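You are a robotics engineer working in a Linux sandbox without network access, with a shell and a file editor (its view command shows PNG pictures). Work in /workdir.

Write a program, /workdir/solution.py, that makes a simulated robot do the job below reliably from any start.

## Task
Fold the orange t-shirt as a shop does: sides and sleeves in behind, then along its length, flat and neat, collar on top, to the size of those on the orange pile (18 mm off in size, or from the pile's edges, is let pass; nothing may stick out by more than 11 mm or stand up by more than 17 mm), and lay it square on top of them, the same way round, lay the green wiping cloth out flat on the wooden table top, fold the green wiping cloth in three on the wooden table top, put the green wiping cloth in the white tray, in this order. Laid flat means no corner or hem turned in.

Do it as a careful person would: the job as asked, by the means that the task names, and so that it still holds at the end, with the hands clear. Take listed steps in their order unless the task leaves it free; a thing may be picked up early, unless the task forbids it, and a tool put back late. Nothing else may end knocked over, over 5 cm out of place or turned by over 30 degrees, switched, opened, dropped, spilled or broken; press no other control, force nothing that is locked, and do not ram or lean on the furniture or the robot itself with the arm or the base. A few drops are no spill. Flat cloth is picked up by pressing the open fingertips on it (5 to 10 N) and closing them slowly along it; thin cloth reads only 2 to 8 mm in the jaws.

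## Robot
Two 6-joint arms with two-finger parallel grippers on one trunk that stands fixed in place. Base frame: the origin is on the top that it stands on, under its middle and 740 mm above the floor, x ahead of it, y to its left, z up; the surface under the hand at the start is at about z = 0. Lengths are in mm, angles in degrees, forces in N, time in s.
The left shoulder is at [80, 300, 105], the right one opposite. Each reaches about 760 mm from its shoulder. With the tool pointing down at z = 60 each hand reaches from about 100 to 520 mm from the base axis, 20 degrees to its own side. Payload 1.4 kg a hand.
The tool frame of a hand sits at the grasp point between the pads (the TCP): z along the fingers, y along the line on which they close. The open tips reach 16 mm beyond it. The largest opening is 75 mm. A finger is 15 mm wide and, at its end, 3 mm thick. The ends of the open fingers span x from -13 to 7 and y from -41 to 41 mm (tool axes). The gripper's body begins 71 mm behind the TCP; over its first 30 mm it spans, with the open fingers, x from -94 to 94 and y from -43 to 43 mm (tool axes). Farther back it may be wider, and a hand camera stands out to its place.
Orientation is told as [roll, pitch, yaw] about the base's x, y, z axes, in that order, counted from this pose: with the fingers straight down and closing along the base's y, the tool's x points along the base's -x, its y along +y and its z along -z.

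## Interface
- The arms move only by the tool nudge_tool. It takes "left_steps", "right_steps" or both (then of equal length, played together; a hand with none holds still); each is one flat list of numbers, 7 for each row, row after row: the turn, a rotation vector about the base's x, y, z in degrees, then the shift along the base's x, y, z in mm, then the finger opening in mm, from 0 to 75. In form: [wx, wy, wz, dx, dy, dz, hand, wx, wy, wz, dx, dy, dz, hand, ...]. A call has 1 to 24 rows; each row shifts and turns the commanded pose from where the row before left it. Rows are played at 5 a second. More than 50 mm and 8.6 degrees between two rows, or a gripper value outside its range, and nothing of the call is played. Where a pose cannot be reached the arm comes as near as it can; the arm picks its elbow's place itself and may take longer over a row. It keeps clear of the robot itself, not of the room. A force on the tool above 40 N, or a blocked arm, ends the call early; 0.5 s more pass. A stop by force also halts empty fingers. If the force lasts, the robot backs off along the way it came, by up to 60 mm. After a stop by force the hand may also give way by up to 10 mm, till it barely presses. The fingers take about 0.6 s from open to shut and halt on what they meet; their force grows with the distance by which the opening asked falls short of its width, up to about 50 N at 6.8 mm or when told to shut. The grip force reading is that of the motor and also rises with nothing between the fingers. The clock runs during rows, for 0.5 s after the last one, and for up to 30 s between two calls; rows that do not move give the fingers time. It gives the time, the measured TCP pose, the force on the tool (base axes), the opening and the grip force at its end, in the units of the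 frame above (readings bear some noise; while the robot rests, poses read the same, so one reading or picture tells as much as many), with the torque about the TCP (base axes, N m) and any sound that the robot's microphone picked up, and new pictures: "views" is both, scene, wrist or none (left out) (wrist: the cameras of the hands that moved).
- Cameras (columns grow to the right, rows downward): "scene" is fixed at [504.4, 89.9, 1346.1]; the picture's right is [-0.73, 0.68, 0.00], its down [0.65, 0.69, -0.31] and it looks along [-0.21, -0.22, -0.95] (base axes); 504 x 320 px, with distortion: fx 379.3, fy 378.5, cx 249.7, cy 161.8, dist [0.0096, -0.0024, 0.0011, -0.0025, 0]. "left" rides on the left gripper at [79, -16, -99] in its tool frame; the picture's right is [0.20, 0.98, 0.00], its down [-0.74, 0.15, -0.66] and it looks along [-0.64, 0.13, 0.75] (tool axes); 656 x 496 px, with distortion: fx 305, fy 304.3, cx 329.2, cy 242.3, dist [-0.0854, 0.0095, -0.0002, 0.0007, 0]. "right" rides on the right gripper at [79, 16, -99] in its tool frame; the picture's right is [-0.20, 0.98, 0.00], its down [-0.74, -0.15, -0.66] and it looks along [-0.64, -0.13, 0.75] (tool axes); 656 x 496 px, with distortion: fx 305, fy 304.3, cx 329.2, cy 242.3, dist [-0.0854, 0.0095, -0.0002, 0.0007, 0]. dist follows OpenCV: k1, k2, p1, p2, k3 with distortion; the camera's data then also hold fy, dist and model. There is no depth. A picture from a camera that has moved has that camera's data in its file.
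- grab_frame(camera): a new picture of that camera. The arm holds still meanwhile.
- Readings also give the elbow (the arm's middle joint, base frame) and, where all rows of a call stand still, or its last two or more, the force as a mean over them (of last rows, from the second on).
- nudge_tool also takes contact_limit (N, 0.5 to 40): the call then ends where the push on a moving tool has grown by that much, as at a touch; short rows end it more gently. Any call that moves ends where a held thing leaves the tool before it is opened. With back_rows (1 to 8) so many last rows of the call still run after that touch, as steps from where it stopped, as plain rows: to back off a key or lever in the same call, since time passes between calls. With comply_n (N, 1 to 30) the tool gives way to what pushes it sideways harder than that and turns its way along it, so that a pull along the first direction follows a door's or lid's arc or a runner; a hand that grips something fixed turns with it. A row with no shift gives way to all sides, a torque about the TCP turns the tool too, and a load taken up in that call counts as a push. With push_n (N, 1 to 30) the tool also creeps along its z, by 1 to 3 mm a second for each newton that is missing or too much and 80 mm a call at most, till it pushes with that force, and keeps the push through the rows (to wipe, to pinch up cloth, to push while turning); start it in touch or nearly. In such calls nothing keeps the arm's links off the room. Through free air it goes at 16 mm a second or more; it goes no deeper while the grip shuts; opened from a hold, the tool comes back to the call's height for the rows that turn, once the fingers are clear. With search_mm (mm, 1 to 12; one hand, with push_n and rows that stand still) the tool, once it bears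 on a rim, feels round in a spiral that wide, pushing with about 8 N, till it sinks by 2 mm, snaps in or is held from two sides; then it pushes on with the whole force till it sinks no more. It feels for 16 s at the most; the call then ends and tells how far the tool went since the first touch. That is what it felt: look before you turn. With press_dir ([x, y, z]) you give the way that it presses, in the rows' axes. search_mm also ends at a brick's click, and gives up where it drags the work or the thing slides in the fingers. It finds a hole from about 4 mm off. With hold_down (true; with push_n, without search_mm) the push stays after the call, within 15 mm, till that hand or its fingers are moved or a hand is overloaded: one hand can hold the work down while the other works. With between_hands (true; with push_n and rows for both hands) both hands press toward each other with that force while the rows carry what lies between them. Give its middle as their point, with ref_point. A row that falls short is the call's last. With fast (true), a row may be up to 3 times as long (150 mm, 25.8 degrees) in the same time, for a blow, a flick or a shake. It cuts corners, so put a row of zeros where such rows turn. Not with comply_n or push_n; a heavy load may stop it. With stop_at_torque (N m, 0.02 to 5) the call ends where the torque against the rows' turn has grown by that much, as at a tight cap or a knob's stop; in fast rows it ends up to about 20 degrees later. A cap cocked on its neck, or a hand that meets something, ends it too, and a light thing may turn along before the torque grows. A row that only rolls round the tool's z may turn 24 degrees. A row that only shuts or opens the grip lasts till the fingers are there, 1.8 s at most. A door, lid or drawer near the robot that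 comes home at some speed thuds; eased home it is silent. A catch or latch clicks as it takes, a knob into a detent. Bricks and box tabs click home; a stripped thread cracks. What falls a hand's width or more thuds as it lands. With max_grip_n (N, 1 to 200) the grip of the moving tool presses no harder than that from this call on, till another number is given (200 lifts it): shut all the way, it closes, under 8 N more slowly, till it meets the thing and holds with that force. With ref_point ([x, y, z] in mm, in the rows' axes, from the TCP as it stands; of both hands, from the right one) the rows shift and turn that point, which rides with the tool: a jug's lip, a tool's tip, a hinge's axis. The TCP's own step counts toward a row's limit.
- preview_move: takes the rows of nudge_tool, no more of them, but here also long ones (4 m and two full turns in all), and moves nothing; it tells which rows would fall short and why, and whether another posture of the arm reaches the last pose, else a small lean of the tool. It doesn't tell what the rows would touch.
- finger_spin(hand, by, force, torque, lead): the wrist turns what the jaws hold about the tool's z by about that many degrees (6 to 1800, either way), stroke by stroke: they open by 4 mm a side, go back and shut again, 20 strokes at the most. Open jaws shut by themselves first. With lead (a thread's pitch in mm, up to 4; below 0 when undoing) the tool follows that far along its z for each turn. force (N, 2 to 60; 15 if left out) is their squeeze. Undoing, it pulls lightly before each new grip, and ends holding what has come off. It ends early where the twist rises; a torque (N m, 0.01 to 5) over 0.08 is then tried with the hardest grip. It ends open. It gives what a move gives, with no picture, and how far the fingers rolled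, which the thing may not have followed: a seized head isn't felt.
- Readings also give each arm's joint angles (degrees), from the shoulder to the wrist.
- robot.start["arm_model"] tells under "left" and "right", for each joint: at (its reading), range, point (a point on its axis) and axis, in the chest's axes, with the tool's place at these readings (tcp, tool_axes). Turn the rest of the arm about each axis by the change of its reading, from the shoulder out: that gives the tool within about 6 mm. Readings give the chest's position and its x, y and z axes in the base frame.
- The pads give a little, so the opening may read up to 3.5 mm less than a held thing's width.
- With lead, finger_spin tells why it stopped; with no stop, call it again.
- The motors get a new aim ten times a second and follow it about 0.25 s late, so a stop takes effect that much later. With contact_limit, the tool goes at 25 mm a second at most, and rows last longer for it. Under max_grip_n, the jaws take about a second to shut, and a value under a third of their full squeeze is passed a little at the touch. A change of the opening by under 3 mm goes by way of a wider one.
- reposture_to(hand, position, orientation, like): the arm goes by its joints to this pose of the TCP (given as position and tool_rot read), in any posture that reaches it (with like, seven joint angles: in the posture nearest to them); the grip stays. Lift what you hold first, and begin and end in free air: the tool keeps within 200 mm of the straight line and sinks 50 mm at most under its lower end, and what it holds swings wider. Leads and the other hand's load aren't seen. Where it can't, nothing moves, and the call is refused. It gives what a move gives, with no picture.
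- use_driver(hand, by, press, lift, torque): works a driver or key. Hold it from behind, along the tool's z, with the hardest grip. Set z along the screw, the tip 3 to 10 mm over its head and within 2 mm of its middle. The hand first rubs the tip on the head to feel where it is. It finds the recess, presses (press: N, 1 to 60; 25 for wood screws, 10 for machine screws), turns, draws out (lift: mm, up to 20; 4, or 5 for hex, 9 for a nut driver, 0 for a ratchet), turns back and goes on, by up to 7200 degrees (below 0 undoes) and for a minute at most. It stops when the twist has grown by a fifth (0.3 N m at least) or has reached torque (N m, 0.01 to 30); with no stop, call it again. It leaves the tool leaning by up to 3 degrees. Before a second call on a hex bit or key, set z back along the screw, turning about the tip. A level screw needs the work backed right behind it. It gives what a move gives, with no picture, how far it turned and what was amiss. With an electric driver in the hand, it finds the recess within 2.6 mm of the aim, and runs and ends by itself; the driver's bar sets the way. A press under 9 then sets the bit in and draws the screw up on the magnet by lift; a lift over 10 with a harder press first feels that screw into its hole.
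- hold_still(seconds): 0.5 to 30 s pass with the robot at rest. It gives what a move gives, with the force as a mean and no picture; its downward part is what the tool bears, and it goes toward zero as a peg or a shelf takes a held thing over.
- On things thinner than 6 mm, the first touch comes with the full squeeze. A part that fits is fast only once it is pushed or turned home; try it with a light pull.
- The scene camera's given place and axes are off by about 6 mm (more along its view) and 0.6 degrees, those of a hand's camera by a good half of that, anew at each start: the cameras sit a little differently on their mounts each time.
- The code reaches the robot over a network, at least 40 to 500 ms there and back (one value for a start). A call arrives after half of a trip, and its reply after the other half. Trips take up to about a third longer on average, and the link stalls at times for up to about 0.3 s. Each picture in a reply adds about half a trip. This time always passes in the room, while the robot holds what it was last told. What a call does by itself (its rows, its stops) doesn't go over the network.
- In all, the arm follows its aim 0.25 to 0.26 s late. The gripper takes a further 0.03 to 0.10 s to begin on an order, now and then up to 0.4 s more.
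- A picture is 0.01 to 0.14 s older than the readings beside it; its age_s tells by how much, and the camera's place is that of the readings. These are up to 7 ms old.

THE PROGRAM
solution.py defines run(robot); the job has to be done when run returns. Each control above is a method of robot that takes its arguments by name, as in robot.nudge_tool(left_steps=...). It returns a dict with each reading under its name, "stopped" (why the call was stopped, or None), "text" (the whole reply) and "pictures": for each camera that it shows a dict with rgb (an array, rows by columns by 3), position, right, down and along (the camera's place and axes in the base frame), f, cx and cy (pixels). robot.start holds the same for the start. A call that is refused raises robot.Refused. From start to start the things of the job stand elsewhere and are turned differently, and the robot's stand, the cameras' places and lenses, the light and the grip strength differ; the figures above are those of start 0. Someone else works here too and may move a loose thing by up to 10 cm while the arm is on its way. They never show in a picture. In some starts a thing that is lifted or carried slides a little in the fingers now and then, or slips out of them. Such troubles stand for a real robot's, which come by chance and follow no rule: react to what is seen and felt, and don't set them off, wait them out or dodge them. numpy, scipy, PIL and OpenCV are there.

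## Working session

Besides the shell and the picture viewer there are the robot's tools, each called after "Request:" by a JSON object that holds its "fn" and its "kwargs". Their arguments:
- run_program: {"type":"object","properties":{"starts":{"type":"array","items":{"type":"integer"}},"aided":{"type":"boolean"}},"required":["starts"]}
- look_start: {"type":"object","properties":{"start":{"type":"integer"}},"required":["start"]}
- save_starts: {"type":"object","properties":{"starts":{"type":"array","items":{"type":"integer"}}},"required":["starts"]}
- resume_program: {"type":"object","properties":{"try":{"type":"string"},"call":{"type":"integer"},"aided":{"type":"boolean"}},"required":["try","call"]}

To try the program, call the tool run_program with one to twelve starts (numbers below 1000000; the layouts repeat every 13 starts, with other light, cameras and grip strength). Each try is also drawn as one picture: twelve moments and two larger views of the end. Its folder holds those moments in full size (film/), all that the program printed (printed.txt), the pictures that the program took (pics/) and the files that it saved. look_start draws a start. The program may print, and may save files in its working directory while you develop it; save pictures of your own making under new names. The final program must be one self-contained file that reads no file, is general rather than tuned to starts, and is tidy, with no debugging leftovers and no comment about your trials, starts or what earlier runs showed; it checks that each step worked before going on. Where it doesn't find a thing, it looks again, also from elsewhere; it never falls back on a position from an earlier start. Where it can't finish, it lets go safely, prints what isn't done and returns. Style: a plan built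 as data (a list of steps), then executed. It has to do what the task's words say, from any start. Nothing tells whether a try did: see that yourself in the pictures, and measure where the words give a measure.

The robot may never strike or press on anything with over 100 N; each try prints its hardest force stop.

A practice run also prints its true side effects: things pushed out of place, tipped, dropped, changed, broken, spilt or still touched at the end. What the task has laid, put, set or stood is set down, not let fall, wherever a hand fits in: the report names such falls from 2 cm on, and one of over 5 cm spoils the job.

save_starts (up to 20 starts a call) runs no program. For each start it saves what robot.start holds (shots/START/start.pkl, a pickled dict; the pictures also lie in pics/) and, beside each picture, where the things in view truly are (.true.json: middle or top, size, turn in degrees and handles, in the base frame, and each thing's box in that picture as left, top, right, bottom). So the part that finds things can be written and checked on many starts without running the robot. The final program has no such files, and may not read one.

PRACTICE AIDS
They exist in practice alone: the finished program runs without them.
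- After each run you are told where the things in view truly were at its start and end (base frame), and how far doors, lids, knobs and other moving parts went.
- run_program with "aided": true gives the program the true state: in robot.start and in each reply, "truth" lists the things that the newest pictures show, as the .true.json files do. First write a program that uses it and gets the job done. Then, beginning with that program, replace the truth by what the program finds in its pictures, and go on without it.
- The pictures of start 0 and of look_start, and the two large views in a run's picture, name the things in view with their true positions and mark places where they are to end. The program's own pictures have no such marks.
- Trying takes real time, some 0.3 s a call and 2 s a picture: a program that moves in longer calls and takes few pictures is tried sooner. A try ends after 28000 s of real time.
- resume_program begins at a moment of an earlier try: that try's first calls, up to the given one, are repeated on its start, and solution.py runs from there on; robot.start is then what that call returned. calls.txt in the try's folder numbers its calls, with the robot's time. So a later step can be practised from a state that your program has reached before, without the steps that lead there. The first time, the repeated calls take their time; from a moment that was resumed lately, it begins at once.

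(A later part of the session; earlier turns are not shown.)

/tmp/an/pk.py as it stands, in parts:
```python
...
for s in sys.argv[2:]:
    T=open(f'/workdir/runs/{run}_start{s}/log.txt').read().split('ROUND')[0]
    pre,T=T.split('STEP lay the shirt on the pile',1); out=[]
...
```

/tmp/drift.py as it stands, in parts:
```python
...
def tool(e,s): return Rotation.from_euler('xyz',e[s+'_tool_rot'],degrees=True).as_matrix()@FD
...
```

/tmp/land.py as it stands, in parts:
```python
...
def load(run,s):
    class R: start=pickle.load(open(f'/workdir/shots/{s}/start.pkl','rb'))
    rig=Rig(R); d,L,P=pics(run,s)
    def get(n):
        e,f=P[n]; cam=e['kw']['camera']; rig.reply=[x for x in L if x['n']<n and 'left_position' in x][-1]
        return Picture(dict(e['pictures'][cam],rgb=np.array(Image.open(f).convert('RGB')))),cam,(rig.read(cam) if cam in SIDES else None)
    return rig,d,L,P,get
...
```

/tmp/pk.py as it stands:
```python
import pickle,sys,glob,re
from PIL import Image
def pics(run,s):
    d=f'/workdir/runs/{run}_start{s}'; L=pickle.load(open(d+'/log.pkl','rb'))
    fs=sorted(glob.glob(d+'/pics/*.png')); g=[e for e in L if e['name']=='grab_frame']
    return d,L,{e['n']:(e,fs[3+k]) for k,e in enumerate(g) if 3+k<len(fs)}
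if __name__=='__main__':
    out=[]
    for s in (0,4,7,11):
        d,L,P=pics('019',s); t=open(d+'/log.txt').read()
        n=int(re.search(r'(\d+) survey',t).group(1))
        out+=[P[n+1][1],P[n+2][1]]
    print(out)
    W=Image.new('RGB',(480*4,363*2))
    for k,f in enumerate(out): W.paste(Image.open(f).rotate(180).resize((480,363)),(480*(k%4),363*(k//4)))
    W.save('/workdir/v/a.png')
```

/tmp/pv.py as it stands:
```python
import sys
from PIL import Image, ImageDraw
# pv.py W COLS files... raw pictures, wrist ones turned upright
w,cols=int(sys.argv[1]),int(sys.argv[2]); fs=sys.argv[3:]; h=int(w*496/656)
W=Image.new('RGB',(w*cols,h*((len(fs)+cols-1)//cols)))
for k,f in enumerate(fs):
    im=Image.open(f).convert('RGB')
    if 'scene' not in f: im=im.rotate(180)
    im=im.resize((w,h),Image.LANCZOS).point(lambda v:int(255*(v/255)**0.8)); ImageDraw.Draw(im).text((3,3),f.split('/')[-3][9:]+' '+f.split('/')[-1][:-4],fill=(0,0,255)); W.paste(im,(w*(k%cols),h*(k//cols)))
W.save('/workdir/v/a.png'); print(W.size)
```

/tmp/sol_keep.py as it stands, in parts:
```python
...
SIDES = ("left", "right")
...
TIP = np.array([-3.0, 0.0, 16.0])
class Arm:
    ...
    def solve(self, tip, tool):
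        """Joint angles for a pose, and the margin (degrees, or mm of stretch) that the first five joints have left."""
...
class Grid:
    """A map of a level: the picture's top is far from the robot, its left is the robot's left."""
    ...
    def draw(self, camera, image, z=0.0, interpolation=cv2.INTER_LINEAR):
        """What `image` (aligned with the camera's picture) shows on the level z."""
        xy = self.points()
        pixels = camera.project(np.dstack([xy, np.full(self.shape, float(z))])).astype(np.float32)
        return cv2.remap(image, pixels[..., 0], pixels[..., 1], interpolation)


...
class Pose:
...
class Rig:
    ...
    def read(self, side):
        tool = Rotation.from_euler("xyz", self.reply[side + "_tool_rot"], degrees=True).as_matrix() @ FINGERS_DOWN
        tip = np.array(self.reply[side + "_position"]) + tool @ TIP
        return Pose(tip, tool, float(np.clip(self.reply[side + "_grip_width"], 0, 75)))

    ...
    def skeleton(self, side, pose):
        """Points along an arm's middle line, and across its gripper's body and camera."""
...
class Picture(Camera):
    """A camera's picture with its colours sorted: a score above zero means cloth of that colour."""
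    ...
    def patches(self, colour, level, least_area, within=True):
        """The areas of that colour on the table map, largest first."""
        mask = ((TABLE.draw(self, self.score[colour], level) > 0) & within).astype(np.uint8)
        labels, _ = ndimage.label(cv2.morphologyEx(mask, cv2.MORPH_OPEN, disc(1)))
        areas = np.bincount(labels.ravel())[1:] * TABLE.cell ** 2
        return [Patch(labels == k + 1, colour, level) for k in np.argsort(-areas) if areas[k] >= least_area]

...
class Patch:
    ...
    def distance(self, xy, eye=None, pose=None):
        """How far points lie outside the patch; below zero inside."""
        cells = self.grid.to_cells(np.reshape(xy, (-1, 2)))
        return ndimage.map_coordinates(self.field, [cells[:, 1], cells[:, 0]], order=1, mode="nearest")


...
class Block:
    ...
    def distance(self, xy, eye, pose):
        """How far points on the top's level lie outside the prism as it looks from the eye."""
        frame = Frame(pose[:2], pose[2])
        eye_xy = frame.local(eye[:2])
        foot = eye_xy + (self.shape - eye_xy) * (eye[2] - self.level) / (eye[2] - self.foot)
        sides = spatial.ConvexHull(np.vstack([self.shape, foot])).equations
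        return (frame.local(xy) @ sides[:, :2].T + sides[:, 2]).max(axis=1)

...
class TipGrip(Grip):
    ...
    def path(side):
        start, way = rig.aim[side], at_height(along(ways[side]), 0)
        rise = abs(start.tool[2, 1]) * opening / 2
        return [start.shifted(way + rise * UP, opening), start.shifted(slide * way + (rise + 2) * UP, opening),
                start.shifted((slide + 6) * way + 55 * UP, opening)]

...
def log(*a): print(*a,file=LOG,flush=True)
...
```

View /workdir/v/a.png

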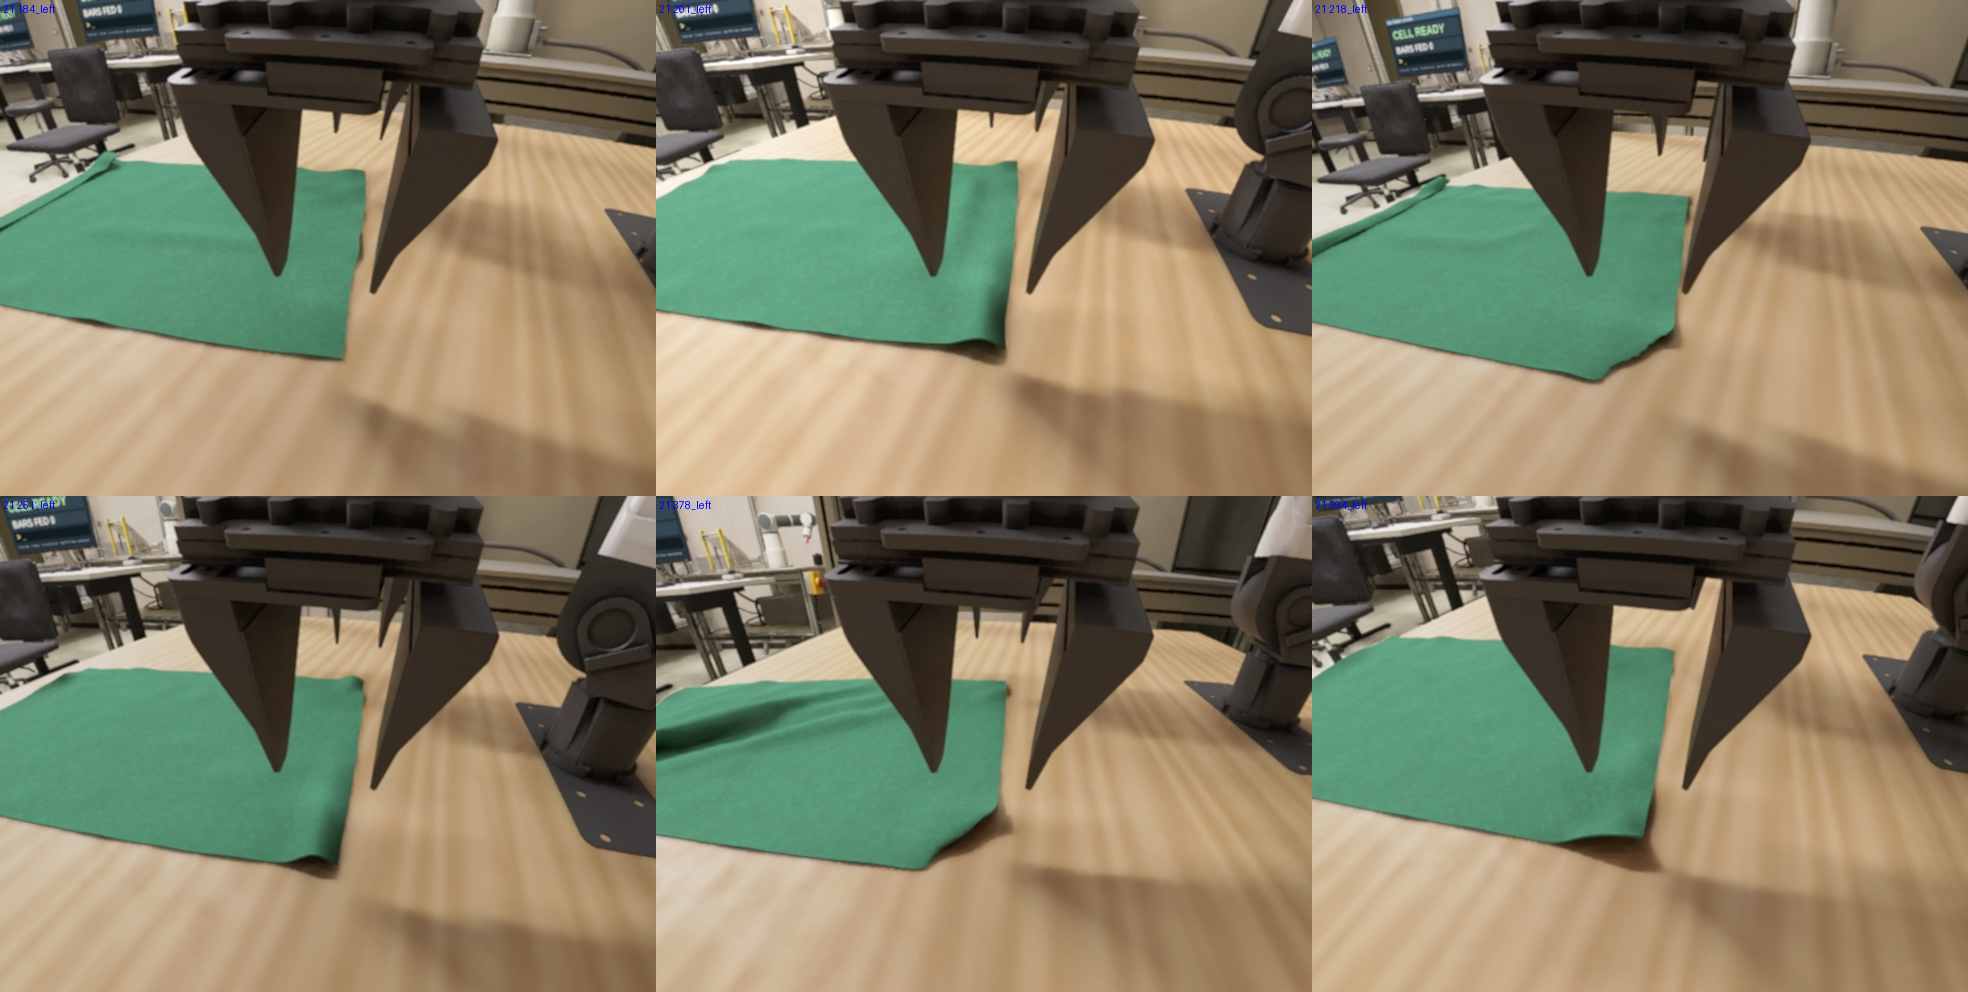

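```bash
cd /workdir; sed -n '/call 295 /,/call 315 /p' runs/031_start2/log.txt | grep -v "^TRUTH" | cut -c1-330 | head -24; echo; cat /tmp/an/tray.py | head -30
```

```text
STEP lay the green cloth out flat call 295 t 442.4
green [ 476.1 -185.8] 0.95 [[293.0, -82.0], [319.0, -326.0]] 246 0.93 [1, -1, 1, -1, 1, 1] True
296 above    t=445.3 |l [ 299.1 -124.1   51.8] err[-1.7  0.9 -2.7] rot[0.4 0.1 0.2] F[ 1.  -2.6  0.3] w40.9 |r [ 330.9 -315.4   46.8] err[1.9 1.1 4.5] rot[ 0.5 -0.7  0.3] F[ 0.  -1.2  1.2] w40.8 
edge left TipGrip [291.  -99.7] [291.2 -99.7] bite 31.0 head -89 tilt (12, 0) normal 181 fit 1.0 [-0.4 28.5 -8.9  3.1  5.2 -1.1]
edge right TipGrip [ 314.4 -320.4] [ 313.5 -322. ] bite 32.0 head -56 tilt (0, 0) normal -146 fit 1.0 [-4.6 -1.   1.  -1.4 -1.9  3.1]
300 press    t=448.7 |l [ 299.4 -127.6    7.8] err[ 2.2 -7.8 15.7] rot[-2.1 -1.5  0. ] F[-0.6  0.2  5.4] w40.9 |r [ 325.  -316.5    0.2] err[4.8 1.1 7.9] rot[ 0.5 -1.5 -0.1] F[ 0.4 -0.9  5.9] w41.5 
301 shut     t=451.1 |l [ 316.1 -123.2    7.4] err[-7.  -7.1 21. ] rot[-2.3 -0.  -0.4] F[-2.8  1.9  4.4] w2.4 |r [ 340.5 -306.8   -2.9] err[-1.4 -2.1  7.3] rot[-0.1 -0.3  0.1] F[-1.4 -0.8  4.3] w1.7 
302 held     t=451.9 |l [ 317.7 -125.5   14.5] err[-4.9  2.  -5.2] rot[0.8 0.9 0.1] F[-2.   3.7 -1.5] w2.4 |r [ 340.4 -303.9    3. ] err[-4.2 -1.  -4.1] rot[-0.4  0.8  0.2] F[-1.3  0.1 -1.3] w1.7 
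lay slant -5 width 177 {'left': array([-89.,  11.]), 'right': array([-56., -22.])}
way -1 across ['left', 'right']
303 carry    t=455.2 |l [ 312.8 -150.8  378.9] err[-1.6  2.1 -2.1] rot[ 0.2  0.7 -0.4] F[0.2 0.  0.3] w2.4 |r [ 351.2 -323.   381.4] err[0.4 1.1 0.4] rot[-1.1  0.1  0.1] F[ 0.7 -0.5  1.2] w1.7 
304 carry    t=456.0 |l [ 312.7 -151.   378.7] err[-1.6  1.7 -2.3] rot[ 0.2  0.7 -0.4] F[ 0.3  0.9 -0.5] w2.4 |r [ 354.1 -338.   378.2] err[ 0.2  1.5 -2.8] rot[-0.   0.5 -0.1] F[ 0.9  2.4 -2.1] w1.7 
taut 191 192
305 carry    t=456.8 |l [ 313.  -152.8  380.2] err[-1.2 -0.3 -0.8] rot[-0.4  0.5 -0.5] F[ 0.3  0.6 -2.3] w2.3 |r [ 354.8 -347.4  380.3] err[-2.3  7.5 -0.7] rot[0.9 0.4 1.1] F[-0.2  3.  -3. ] w1.7 
taut 207 199
306 carry    t=457.7 |l [ 311.2 -158.5  385.8] err[-2.9 -6.3  4.8] rot[-2.1  0.1 -1.1] F[-0.2 -0.5 -1.9] w2.3 |r [ 356.1 -357.1  383.1] err[-4.3 13.2  2.1] rot[1.7 0.5 1.6] F[ 1.2  3.  -1. ] w1.7 
taut 223 204
307 carry    t=461.1 |l [646.7 -91.4 392. ] err[0. 0. 0.] rot[0. 0. 0.] F[-2.7  2.3 -4. ] w2.6 |r [ 698.7 -280.5  369.7] err[0. 0. 0.] rot[0. 0. 0.] F[ 2.4 -0.2  1.5] w1.7 stopped in row 9 (left hand): the arm was blocked; the commanded pose is now the measured one
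SETBACK stopped in row 9 (left hand): the arm was blocked; the commanded pose is now the measured one
311 free     t=468.1 |l [351.6 -95.3 176.2] err[-2.4  4.1 10.1] rot[-0.9 -0.6  0.9] F[ 0.4 -0.7 -1.5] w22.6 |r [ 407.3 -362.1  114.9] err[ 1.3 -1.6 -8.6] rot[ 0.4  0.7 -0.8] F[ 0.5  0.8 -1.1] w21.5 
oblong 1 16.0 [-54.4  41. ] -8 193 251 [191.    4.1  86.1  14.8 109.7]
STEP lay the green cloth out flat call 315 t 472.7

import pickle,sys,numpy as np,re
run=sys.argv[1]
for s in sys.argv[2:]:
    L=pickle.load(open(f'/workdir/runs/{run}_start{s}/log.pkl','rb')); last=None; out=[]
    for e in L:
        T={t['name']:t for t in e.get('truth',[])}
        if e['name']=='grab_frame' and 'green wiping cloth' in T and 'white tray' in T:
            g,w=T['green wiping cloth'],T['white tray']
            if g['centre'][1]>80 and g['top_z']<90:
                a=np.radians(w['yaw']-90); R=np.array([[np.cos(a),np.sin(a)],[-np.sin(a),np.cos(a)]])
                if R[0,0]<0: R=-R
                loc=R@(np.array(g['centre'][:2])-w['centre'][:2]); c=(np.array(g['corners'])[:,:2]-w['centre'][:2])@R.T
                key=(tuple(loc.round()),)
                if key!=last: out.append(f"call {e['n']} centre {loc.round()} u {c[:,0].min():.0f}..{c[:,0].max():.0f} v {c[:,1].min():.0f}..{c[:,1].max():.0f} top {g['top_z']} tray {w['centre'][:2]}")
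                last=key
    print(s,*out[-2:],sep='\n   ')
```

```bash
cd /workdir; cat src/a_kin.py | head -150
```

```text
import copy
import math
from functools import partial
from typing import Callable, NamedTuple

import cv2
import numpy as np
from scipy import ndimage, optimize, spatial
from scipy.spatial.transform import Rotation

SIDES = ("left", "right")
UP = np.array([0.0, 0.0, 1.0])


# ---------------------------------------------------------------- geometry

def unit(v):
    v = np.asarray(v, float)
    return v / max(np.linalg.norm(v), 1e-9)


def heading_of(v):
    return math.degrees(math.atan2(v[1], v[0]))


def along(heading):
    return np.array([math.cos(math.radians(heading)), math.sin(math.radians(heading))])


def wrap(angle, period=360.0):
    return (angle + period / 2) % period - period / 2


def at_height(xy, z):
    return np.array([xy[0], xy[1], z], float)


def turn(axis, degrees):
    return Rotation.from_rotvec(unit(axis) * math.radians(degrees)).as_matrix()


def turn_between(a, b):
    """Rotation vector in degrees that takes the axes a to the axes b."""
    return Rotation.from_matrix(b @ a.T).as_rotvec(degrees=True)


FINGERS_DOWN = np.diag([-1.0, 1.0, -1.0])


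def tool_axes(heading, lean=0.0, roll=0.0):
    """Fingers down, closing across `heading`; the tips lean toward it, and roll toward its left."""
    return turn(UP, heading) @ turn([1, 0, 0], roll) @ turn([0, 1, 0], -lean) @ FINGERS_DOWN


# -------------------------------------------------------------- kinematics

TIP = np.array([-3.0, 0.0, 16.0])


class Arm:
    """Closed-form model of one arm. Poses are those of the point between the fingertips."""

    JOINTS = (0, 1, 3, 4, 5, 6)
    STIFFNESS = np.array([80.0, 80.0, 80.0, 10.0, 10.0, 10.0])

    def __init__(self, side, start):
        model = start["arm_model"][side]
        points = np.array(model["point"]) + np.array(start["chest position"])
        axes = np.array(model["tool_axes"]).T
        self.mirror = np.diag([1.0, -1.0 if side == "left" else 1.0, 1.0])
        self.base = np.array([points[0][0], points[0][1], points[1][2]])
        self.offset = np.linalg.norm(points[1][:2] - points[0][:2])
        self.upper = np.linalg.norm(points[3] - points[1])
        self.fore = np.linalg.norm(points[4] - points[3])
        fore = points[4] - points[3]
        self.crook = model["at"][1] + model["at"][3] - math.degrees(math.atan2(np.hypot(*fore[:2]), fore[2]))
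        wrist = points[6] + axes[:, 2] * ((points[5] - points[6]) @ axes[:, 2])
        self.link = np.linalg.norm(wrist - points[4])
        tcp = np.array(model["tcp"]) + np.array(start["chest position"])
        self.hand = axes.T @ (tcp - wrist) * [1, 0, 1] + TIP
        self.limits = np.array([model["range"][j] for j in self.JOINTS], float)

    def frames(self, q):
        """Points on the six joint axes, the axes, the tip and the tool's axes."""
        a1, a2, a3, a4, a5, a6 = np.radians(q)
        out = np.array([math.cos(a1), math.sin(a1), 0.0])
        across = np.array([-math.sin(a1), math.cos(a1), 0.0])
        ray = lambda angle: math.sin(angle) * out + math.cos(angle) * UP
        shoulder = self.offset * out
        elbow = shoulder + self.upper * ray(a2)
        knuckle = elbow + self.fore * ray(a2 + a3 - math.radians(self.crook))
        wrist = knuckle + self.link * ray(a2 + a3 + a4)
        z = math.sin(a5) * ray(a2 + a3 + a4) + math.cos(a5) * across
        hinge = ray(a2 + a3 + a4 + math.pi / 2)
        x = math.cos(a6) * hinge + math.sin(a6) * np.cross(z, hinge)
        m = self.mirror
        tool = np.column_stack([m @ x, np.cross(m @ z, m @ x), m @ z])
        points = np.array([0 * UP, shoulder, elbow, knuckle, wrist, wrist]) @ m + self.base
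        axes = np.array([UP, across, across, across, hinge, z]) @ m * m[1, 1]
        return points, axes, points[4] + tool @ self.hand, tool

    def solve(self, tip, tool):
        """Joint angles for a pose, and the margin (degrees, or mm of stretch) that the first five joints have left."""
        m = self.mirror
        wrist = m @ (tip - tool @ self.hand - self.base)
        x, z = m @ tool[:, 0], m @ tool[:, 2]
        a1 = math.atan2(wrist[1], wrist[0])
        out = np.array([math.cos(a1), math.sin(a1), 0.0])
        across = np.array([-math.sin(a1), math.cos(a1), 0.0])
        pitch = math.atan2(z @ out, z[2]) % (2 * math.pi)
        a5 = math.acos(np.clip(z @ across, -1, 1))
        hinge = math.cos(pitch) * out - math.sin(pitch) * UP
        a6 = math.atan2(x @ np.cross(z, hinge), x @ hinge)
        r = wrist @ out - self.link * math.sin(pitch) - self.offset
        h = wrist[2] - self.link * math.cos(pitch)
        span = math.hypot(r, h)
        bend = math.acos(np.clip((span ** 2 - self.upper ** 2 - self.fore ** 2) / (2 * self.upper * self.fore), -1, 1))
        a2 = math.atan2(r, h) - math.atan2(self.fore * math.sin(bend), self.upper + self.fore * math.cos(bend))
        a3 = bend + math.radians(self.crook)
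        q = np.degrees([a1, a2, a3, pitch - a2 - a3, a5, a6])
        room = np.minimum(q - self.limits[:, 0], self.limits[:, 1] - q)
        return q, min(room[:5].min(), self.upper + self.fore - span)

    def jacobian(self, q):
        points, axes, tip, _ = self.frames(q)
        return np.vstack([np.cross(axes, tip - points).T / 1000, axes.T])

    def pushing(self, tip, tool, force):
        """The pose to command so that the soft joints, held at the given pose, push with `force`."""
        q, _ = self.solve(tip, tool)
        torque = self.jacobian(q)[:3].T @ force
        return self.frames(q + np.degrees(torque / self.STIFFNESS))[2:]

    def easy_lean(self, tip, heading, roll=0.0, least=0.0, most=90.0, margin=8.0):
        """The smallest lean from `least` on at which the pose is reached with a margin, else the best one."""
        leans = np.arange(least, most + 0.1, 2.0)
        margins = np.array([self.solve(tip, tool_axes(heading, lean, roll))[1] for lean in leans])
        return leans[np.argmax(np.minimum(margins, margin))]

    def eased(self, tip, tool, margin=6.0):
        """The tool's axes, tilted away from the shoulder no more than the arm needs to get there."""
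        hand, ray, best, most = unit(tool @ self.hand), unit(tip - self.base), tool, -math.inf
        for tilt in np.arange(0, math.degrees(math.acos(min(hand @ ray, 1))) + 1, 1.5):
            tilted = turn(np.cross(hand, ray), tilt) @ tool
            if tilt and (tip - tilted @ self.hand - self.base)[:2] @ unit(ray[:2]) < 60:
                break
            room = self.solve(tip, tilted)[1]
            if room >= margin:
                return tilted
            if room > most:
```

```bash
cd /workdir; cat /tmp/land.py | head -40; sed -n 150,175p src/a_kin.py; grep -l "arm was blocked" runs/0[23]*_start*/log.txt | tr '\n' ' '; grep -h "SETBACK.*blocked" runs/02[6-9]*_start*/log.txt runs/03*_start*/log.txt | cut -c1-70 | sort | uniq -c
```

```text
import sys; sys.path.insert(0,'/tmp')
import pickle,numpy as np,cv2,re
from PIL import Image
from pk import pics
for f in 'a_kin b_cam c_rig d_see e_hand'.split(): exec(open(f'/workdir/src/{f}.py').read())
np.set_printoptions(precision=1,suppress=True,linewidth=200)
def load(run,s):
    class R: start=pickle.load(open(f'/workdir/shots/{s}/start.pkl','rb'))
    rig=Rig(R); d,L,P=pics(run,s)
    def get(n):
        e,f=P[n]; cam=e['kw']['camera']; rig.reply=[x for x in L if x['n']<n and 'left_position' in x][-1]
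        return Picture(dict(e['pictures'][cam],rgb=np.array(Image.open(f).convert('RGB')))),cam,(rig.read(cam) if cam in SIDES else None)
    return rig,d,L,P,get
if __name__=='__main__':
    ok=0
    for n in range(0):
        class R: start=pickle.load(open(f'/workdir/shots/{n}/start.pkl','rb'))
        rig=Rig(R); r=[Picture(R.start['pictures'][s]).mount_error(rig.read(s)) for s in SIDES]
        print(n,*[None if v is None else v for v in r],end=' | ')
    for s in (3,6,2):
        rig,d,L,P,get=load('020',s); M={'left':[],'right':[]}; N={'left':0,'right':0}
        for n in P:
            if P[n][0]['kw']['camera'] in SIDES and get(n)[2].opening>20:
                p,cam,h=get(n); m=p.mount_error(h); N[cam]+=1
                if m is not None: M[cam].append(m)
        print(); print(s,{c:(len(M[c]),N[c],np.median(M[c],0),np.std(M[c],0)) for c in SIDES})
            if room > most:
                best, most = tilted, room
        return best

    def nearest(self, tip, tool, margin=2.5):
        """The pose itself if it is within reach, else one close to it that is."""
        tool = self.eased(tip, tool, margin)
        q, room = self.solve(tip, tool)
        low, high = self.limits[:, 0] + margin, self.limits[:, 1] - margin
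        if room >= margin and low[5] <= q[5] <= high[5]:
            return tip, tool
        low[2] = self.crook + 11
        return self.frames(np.clip(q, low, high))[2:]

    def outward(self, point):
        return heading_of(np.asarray(point)[:2] - self.base[:2])
runs/020_start12/log.txt runs/021_start1/log.txt runs/021_start10/log.txt runs/021_start2/log.txt runs/021_start6/log.txt runs/022_start4/log.txt runs/022_start5/log.txt runs/024_start2/log.txt runs/026_start2/log.txt runs/026_start21/log.txt runs/031_start2/log.txt       1 SETBACK stopped in row 4 (left hand): the arm was blocked (arm near th
      3 SETBACK stopped in row 9 (left hand): the arm was blocked; the command
```

```bash
cd /workdir; cat > /tmp/an/blk.py <<'E'
import sys; sys.path.insert(0,'/tmp')
from land import *
run,s,n=sys.argv[1],int(sys.argv[2]),int(sys.argv[3])
rig,d,L,P,get=load(run,s)
e=[x for x in L if x['n']==n][0]; p=[x for x in L if x['n']==n-1][0]
print(e['text'][:300]); print(e['left_joint angles'],e['right_joint angles'], e['kw'].get('fast'))
cur={sd:Pose(*p['aim'][sd]) for sd in SIDES}
for k in range(len(e['kw']['left_steps'])//7):
    o=''
    for sd in SIDES:
        r=np.array(e['kw'][sd+'_steps'][7*k:7*k+7]); tool=Rotation.from_rotvec(r[:3],degrees=True).as_matrix()@cur[sd].tool
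        cur[sd]=Pose(cur[sd].tcp+r[3:6]+tool@TIP,tool,0); q,m=rig.arms[sd].solve(cur[sd].tip,cur[sd].tool)
        o+=f' {sd[0]} {cur[sd].tip.round()} q{q.round()} m{m:.0f}'
    print(k+1,o,round(spatial.distance.cdist(*(rig.skeleton(sd,cur[sd]) for sd in SIDES)).min()))
print(rig.arms['left'].limits.T, rig.arms['left'].crook)
E
python3 /tmp/an/blk.py 031 2 307; grep -B1 "SETBACK.*blocked" runs/026_start2/log.txt runs/026_start21/log.txt runs/031_start2/log.txt | grep carry | cut -c1-230
```

```text
clock: 461.1
left_position: [636.4, -79.4, 388.2]
left_tool_rot: [99.3, -31.4, -134.9]
left_force: [-2.7, 2.3, -4.0]
left_wrist_torque: [-0.03, -0.04, -0.05]
left_grip_width: 2.6
left_gripper_force: 20.3
left_joint angles: [35.3, 46.0, 0.0, 37.1, -1.0, 85.3, -57.6]
left_elbow: [230.7, 178.0, 287.7]

[35.3, 46.0, 0.0, 37.1, -1.0, 85.3, -57.6] [-7.5, 42.3, 0.0, 29.2, 38.3, 68.5, 107.6] True
1  l [ 316. -156.  381.] q[ 71.  24.  39.  52. 115. -33.] m13 r [ 356. -356.  381.] q[-45.  -9.  76.  80.  35.  64.] m8 241
2  l [ 316. -156.  381.] q[ 71.  24.  39.  52. 115. -33.] m13 r [ 356. -356.  381.] q[-45.  -9.  76.  80.  35.  64.] m8 241
3  l [ 373. -144.  381.] q[ 64.  20.  51.  38. 110. -40.] m27 r [ 414. -345.  381.] q[-34.  -8.  81.  60.  42.  81.] m28 239
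4  l [ 430. -132.  381.] q[ 57.  20.  57.  27. 105. -45.] m37 r [ 471. -334.  381.] q[-26.  -3.  81.  46.  49.  92.] m42 238
5  l [ 487. -120.  381.] q[ 51.  22.  59.  17. 100. -50.] m40 r [ 528. -323.  381.] q[-20.   4.  77.  37.  55.  98.] m51 237
6  l [ 544. -107.  381.] q[ 45.  27.  57.   9.  95. -54.] m37 r [ 586. -312.  381.] q[-15.  13.  69.  32.  61. 103.] m56 235
7  l [601. -95. 381.] q[ 39.  35.  50.   3.  91. -56.] m26 r [ 643. -301.  381.] q[-11.  24.  57.  30.  66. 106.] m36 233
8  l [658. -83. 381.] q[ 35.  48.  33.   2.  87. -58.] m7 r [ 700. -291.  381.] q[ -8.  40.  32.  35.  70. 108.] m7 231
9  l [658. -83. 381.] q[ 35.  48.  33.   2.  87. -58.] m7 r [ 700. -291.  381.] q[ -8.  40.  32.  35.  70. 108.] m7 231
[[-148.  -88.    2.  -88.    2. -118.]
 [ 173.  118.  175.   88.  178.  118.]] 13.7694763364089
runs/026_start2/log.txt-477 carry    t=725.9 |l [ 649.1 -109.1  390.7] err[0. 0. 0.] rot[0. 0. 0.] F[-2.7  1.7 -2.7] w2.4 |r [ 698.9 -268.6  368. ] err[0. 0. 0.] rot[0. 0. 0.] F[2.2 0.1 0.9] w1.4 stopped in row 9 (left hand): the 
runs/026_start21/log.txt-402 carry    t=704.9 |l [ 277.8 -186.9  381.2] err[0. 0. 0.] rot[0. 0. 0.] F[ 0.9 -1.3  1.3] w2.8 |r [ 316.6 -345.3  378.5] err[0. 0. 0.] rot[0. 0. 0.] F[-0.1 -0.9 -1.5] w2.2 stopped in row 4 (left hand): 
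runs/031_start2/log.txt-307 carry    t=461.1 |l [646.7 -91.4 392. ] err[0. 0. 0.] rot[0. 0. 0.] F[-2.7  2.3 -4. ] w2.6 |r [ 698.7 -280.5  369.7] err[0. 0. 0.] rot[0. 0. 0.] F[ 2.4 -0.2  1.5] w1.7 stopped in row 9 (left hand): the 
runs/031_start2/log.txt-698 carry    t=1078.5 |l [642.7 -96.  403.4] err[0. 0. 0.] rot[0. 0. 0.] F[-2.4  1.4 -2.7] w2.5 |r [ 698.9 -251.8  336.7] err[0. 0. 0.] rot[0. 0. 0.] F[ 2.6 -0.2  1.4] w1.5 stopped in row 9 (left hand): the
```

```bash
cd /workdir; cat > /tmp/an/held.py <<'E'
import sys,re,glob,numpy as np
for run in sys.argv[1:]:
  for f in sorted(glob.glob(f'/workdir/runs/{run}_start*/log.txt')):
    t=open(f).read()
    if 'ROUND' not in t: continue
    W={'l':[],'r':[]}
    for l in t.split('ROUND',1)[1].splitlines():
        if ' held ' in l:
            for s,w in re.findall(r'\|([lr]) [^|]* w(-?[\d.]+)',l): W[s].append(float(w))
    print(f.split('/')[3][:3],f.split('/')[3][9:], *[f"{s} n{len(v)} med {np.median(v):.1f} low {sorted(v)[:8]}" for s,v in W.items() if v])
E
python3 /tmp/an/held.py 031 030; python3 /tmp/an/tray.py 031 32 13 25 27 30 31 36 42 46 48 | grep -v "^[0-9]"
```

```text
031 13 l n7 med 2.6 low [2.3, 2.6, 2.6, 2.6, 2.7, 3.1, 3.4] r n11 med 1.8 low [0.0, 1.5, 1.6, 1.7, 1.8, 1.8, 1.8, 2.1]
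031 2 l n23 med 2.4 low [0.0, 0.1, 0.2, 0.4, 1.9, 2.1, 2.1, 2.2] r n48 med 1.9 low [0.0, 0.0, 0.0, 0.0, 0.0, 0.1, 0.1, 0.2]
031 21 l n20 med 2.4 low [1.9, 2.1, 2.1, 2.2, 2.2, 2.2, 2.3, 2.4] r n23 med 2.2 low [1.4, 1.7, 1.7, 1.8, 1.9, 2.1, 2.1, 2.1]
031 25 l n5 med 2.0 low [1.7, 1.9, 2.0, 2.2, 3.0] r n8 med 2.3 low [1.6, 1.7, 2.2, 2.3, 2.4, 2.5, 2.6, 2.9]
031 27 l n8 med 2.5 low [1.1, 2.1, 2.3, 2.5, 2.6, 2.7, 2.7, 2.9] r n8 med 2.1 low [1.9, 1.9, 2.0, 2.1, 2.1, 2.2, 2.4, 3.0]
031 30 l n5 med 2.6 low [1.8, 2.6, 2.6, 2.8, 3.3] r n13 med 2.4 low [0.1, 1.4, 1.8, 1.8, 2.0, 2.3, 2.4, 2.7]
031 31 l n6 med 2.4 low [0.1, 2.0, 2.3, 2.5, 2.9, 4.7] r n11 med 2.1 low [0.0, 1.3, 1.6, 1.7, 1.8, 2.1, 2.6, 2.7]
031 32 l n11 med 2.1 low [0.0, 0.0, 1.9, 2.0, 2.1, 2.1, 2.2, 2.3] r n22 med 2.2 low [0.0, 0.0, 0.0, 0.8, 1.5, 1.8, 1.8, 1.8]
031 36 l n14 med 1.8 low [0.0, 0.0, 0.1, 0.2, 0.3, 0.8, 1.7, 1.8] r n14 med 2.0 low [0.9, 1.6, 1.7, 1.7, 1.8, 1.9, 2.0, 2.1]
031 42 l n22 med 2.2 low [0.0, 0.0, 1.5, 1.8, 1.8, 1.9, 2.0, 2.0] r n35 med 2.5 low [0.0, 0.0, 0.1, 1.3, 1.9, 2.0, 2.0, 2.0]
031 46 l n6 med 2.0 low [1.4, 1.9, 2.0, 2.0, 2.3, 2.5] r n24 med 1.5 low [0.0, 0.0, 0.0, 0.0, 0.0, 0.0, 0.0, 0.2]
031 48 l n5 med 2.2 low [1.4, 2.0, 2.2, 2.5, 2.7] r n7 med 2.5 low [1.8, 2.0, 2.1, 2.5, 2.6, 3.1, 8.1]
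030 7 l n1 med 2.2 low [2.2] r n1 med 1.8 low [1.8]
   call 504 centre [9. 3.] u -53..64 v -128..130 top 38.0 tray [251.0, 267.0]
   call 508 centre [11.  2.] u -58..64 v -129..130 top 37.0 tray [251.0, 267.0]
   call 290 centre [ 12. -11.] u -54..79 v -129..125 top 48.0 tray [265.0, 266.0]
   call 294 centre [ 14. -10.] u -67..83 v -129..126 top 38.0 tray [265.0, 266.0]
   call 272 centre [ -1. -10.] u -66..43 v -138..119 top 39.0 tray [290.0, 226.0]
   call 276 centre [ -1. -11.] u -73..53 v -138..120 top 33.0 tray [290.0, 226.0]
   call 254 centre [-2. -6.] u -58..46 v -132..124 top 50.0 tray [258.0, 216.0]
   call 258 centre [-1. -6.] u -69..61 v -133..126 top 34.0 tray [258.0, 216.0]
   call 302 centre [-2. -6.] u -71..64 v -127..130 top 47.0 tray [267.0, 240.0]
   call 306 centre [-3. -7.] u -79..68 v -130..130 top 35.0 tray [267.0, 240.0]
   call 306 centre [5. 4.] u -58..70 v -119..131 top 43.0 tray [290.0, 226.0]
   call 310 centre [6. 5.] u -64..71 v -124..137 top 34.0 tray [290.0, 226.0]
   call 390 centre [-1. 16.] u -66..76 v -107..151 top 50.0 tray [290.0, 226.0]
   call 394 centre [-2. 16.] u -84..79 v -114..151 top 35.0 tray [290.0, 226.0]
   call 702 centre [8. 1.] u -45..68 v -123..131 top 36.0 tray [240.0, 226.0]
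   call 706 centre [6. 2.] u -46..69 v -124..132 top 38.0 tray [240.0, 226.0]
   call 418 centre [-9. -2.] u -71..49 v -128..129 top 49.0 tray [290.0, 226.0]
   call 223 centre [-21.  15.] u -80..41 v -106..145 top 59.0 tray [240.0, 226.0]
   call 227 centre [-20.  16.] u -89..42 v -106..147 top 47.0 tray [240.0, 226.0]
```

```bash
cd /workdir; python3 /tmp/pv.py 490 4 $(for s in 32 13 25 27 30 31 36 42 46 48; do ls runs/031_start$s/w_*_tray.png | tail -1; done | sed 's#^#/workdir/#') 
```

```text
(1960, 1110)
```

View /workdir/v/a.png

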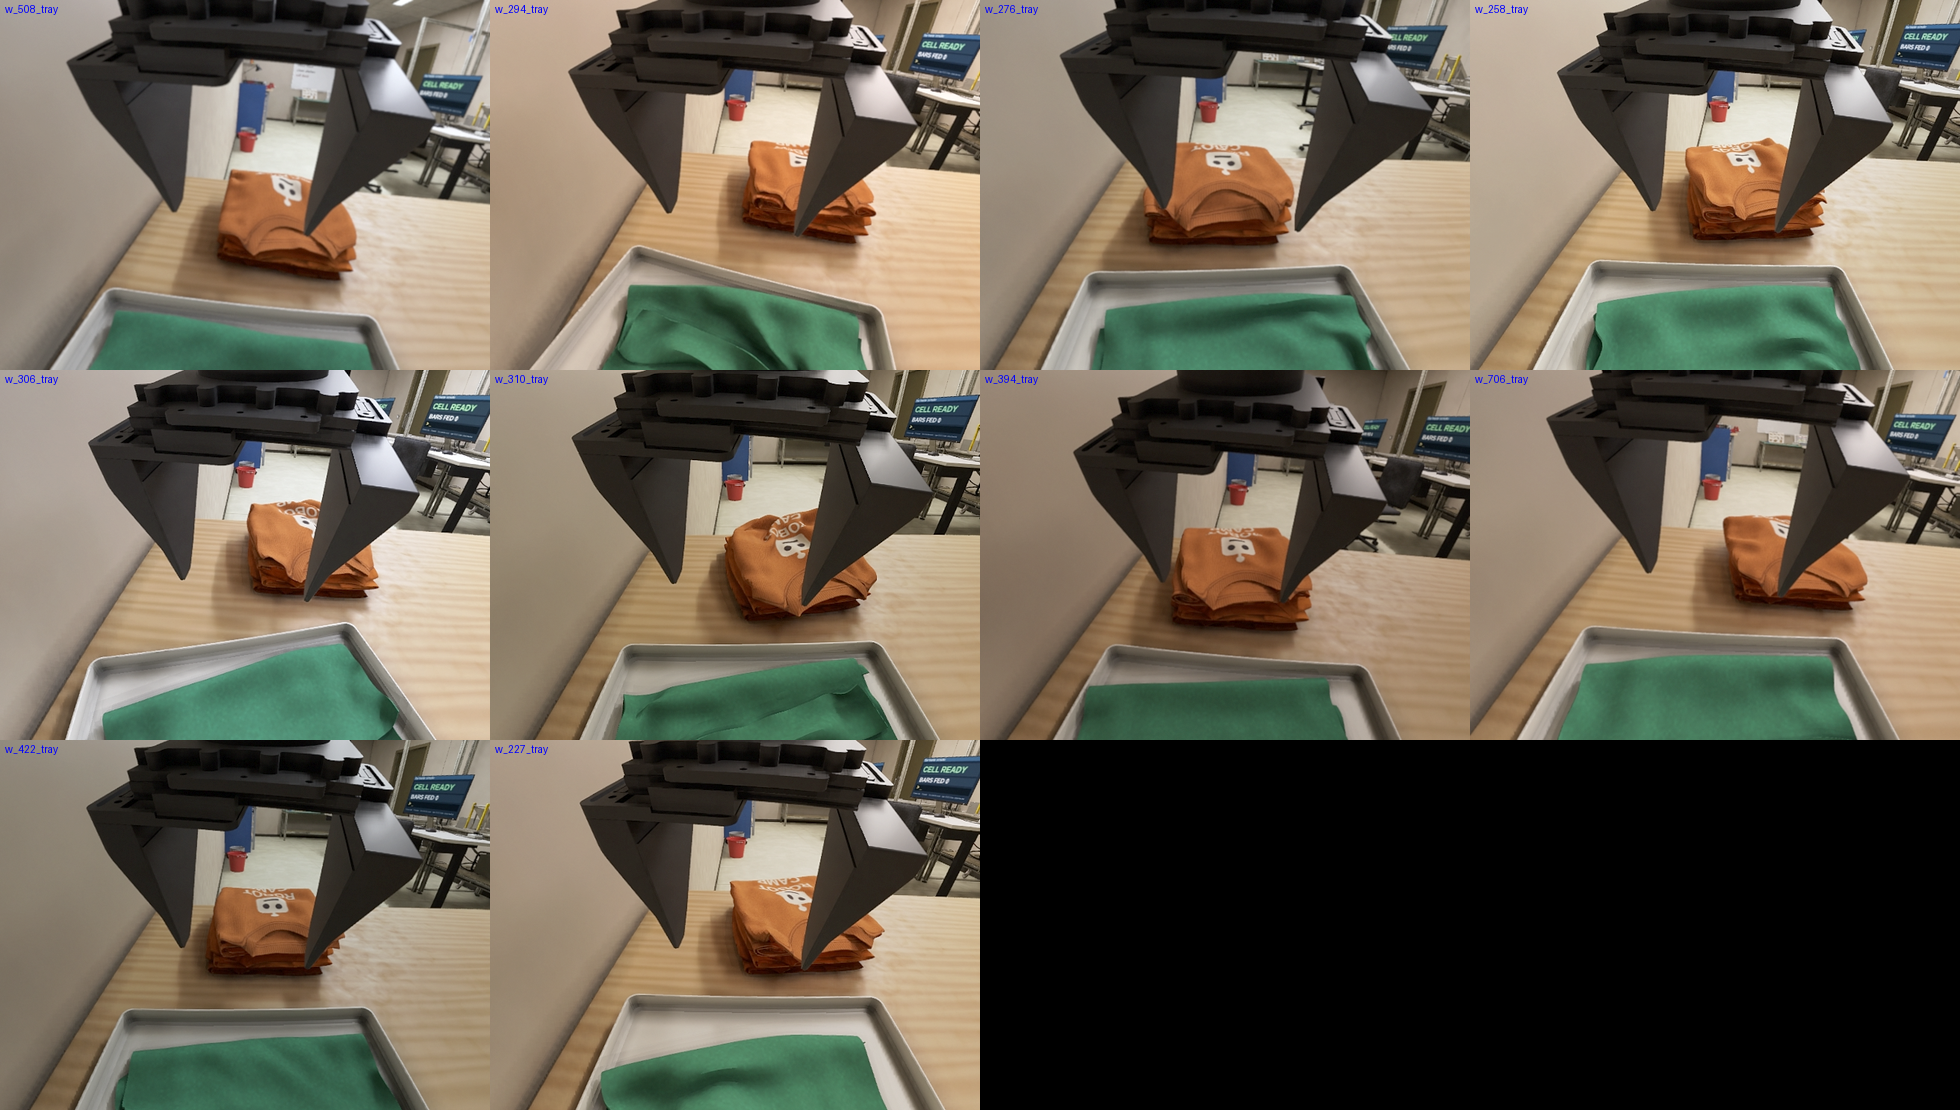

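```bash
cd /workdir; cat > /tmp/an/gtray.py <<'E'
import sys,re,glob,pickle,numpy as np,cv2
from PIL import Image, ImageDraw
sys.path.insert(0,'/tmp')
from land import *
run=sys.argv[1]; ims=[]
for s in sys.argv[2:]:
    t=open(f'/workdir/runs/{run}_start{s}/log.txt').read(); d,L,P=pics(run,s)
    n0=int(re.findall(r'STEP put the green cloth in the tray call (\d+)',t)[0]); sc=[n for n in sorted(P) if 'scene' in P[n][1]]
    row=[]
    for n in (max(k for k in sc if k<=n0),sc[-1]):
        e,f=P[n]; p=Picture(dict(e['pictures']['scene'],rgb=np.array(Image.open(f).convert('RGB')))); c=max(p.patches('green',8,4000),key=lambda q:q.area).centre
        g=Grid((c[0]-110,c[0]+110),(c[1]-170,c[1]+170),0.85); im=Image.fromarray(g.draw(p,p.rgb,8,cv2.INTER_CUBIC)).point(lambda v:int(255*(v/255)**0.75)); ImageDraw.Draw(im).text((3,3),f'{s} {n}',fill=(0,0,255)); row.append(im)
    ims.append(row)
w,h=ims[0][0].size; cols=5; W=Image.new('RGB',(w*cols,2*h*((len(ims)+cols-1)//cols)))
for k,row in enumerate(ims):
    for j,im in enumerate(row): W.paste(im,(w*(k%cols),h*(2*(k//cols)+j)))
W.save('/workdir/v/a.png'); print(W.size)
E
python3 /tmp/an/gtray.py 031 32 13 25 27 30 31 36 42 46 48
```

```text
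(2000, 1032)
```

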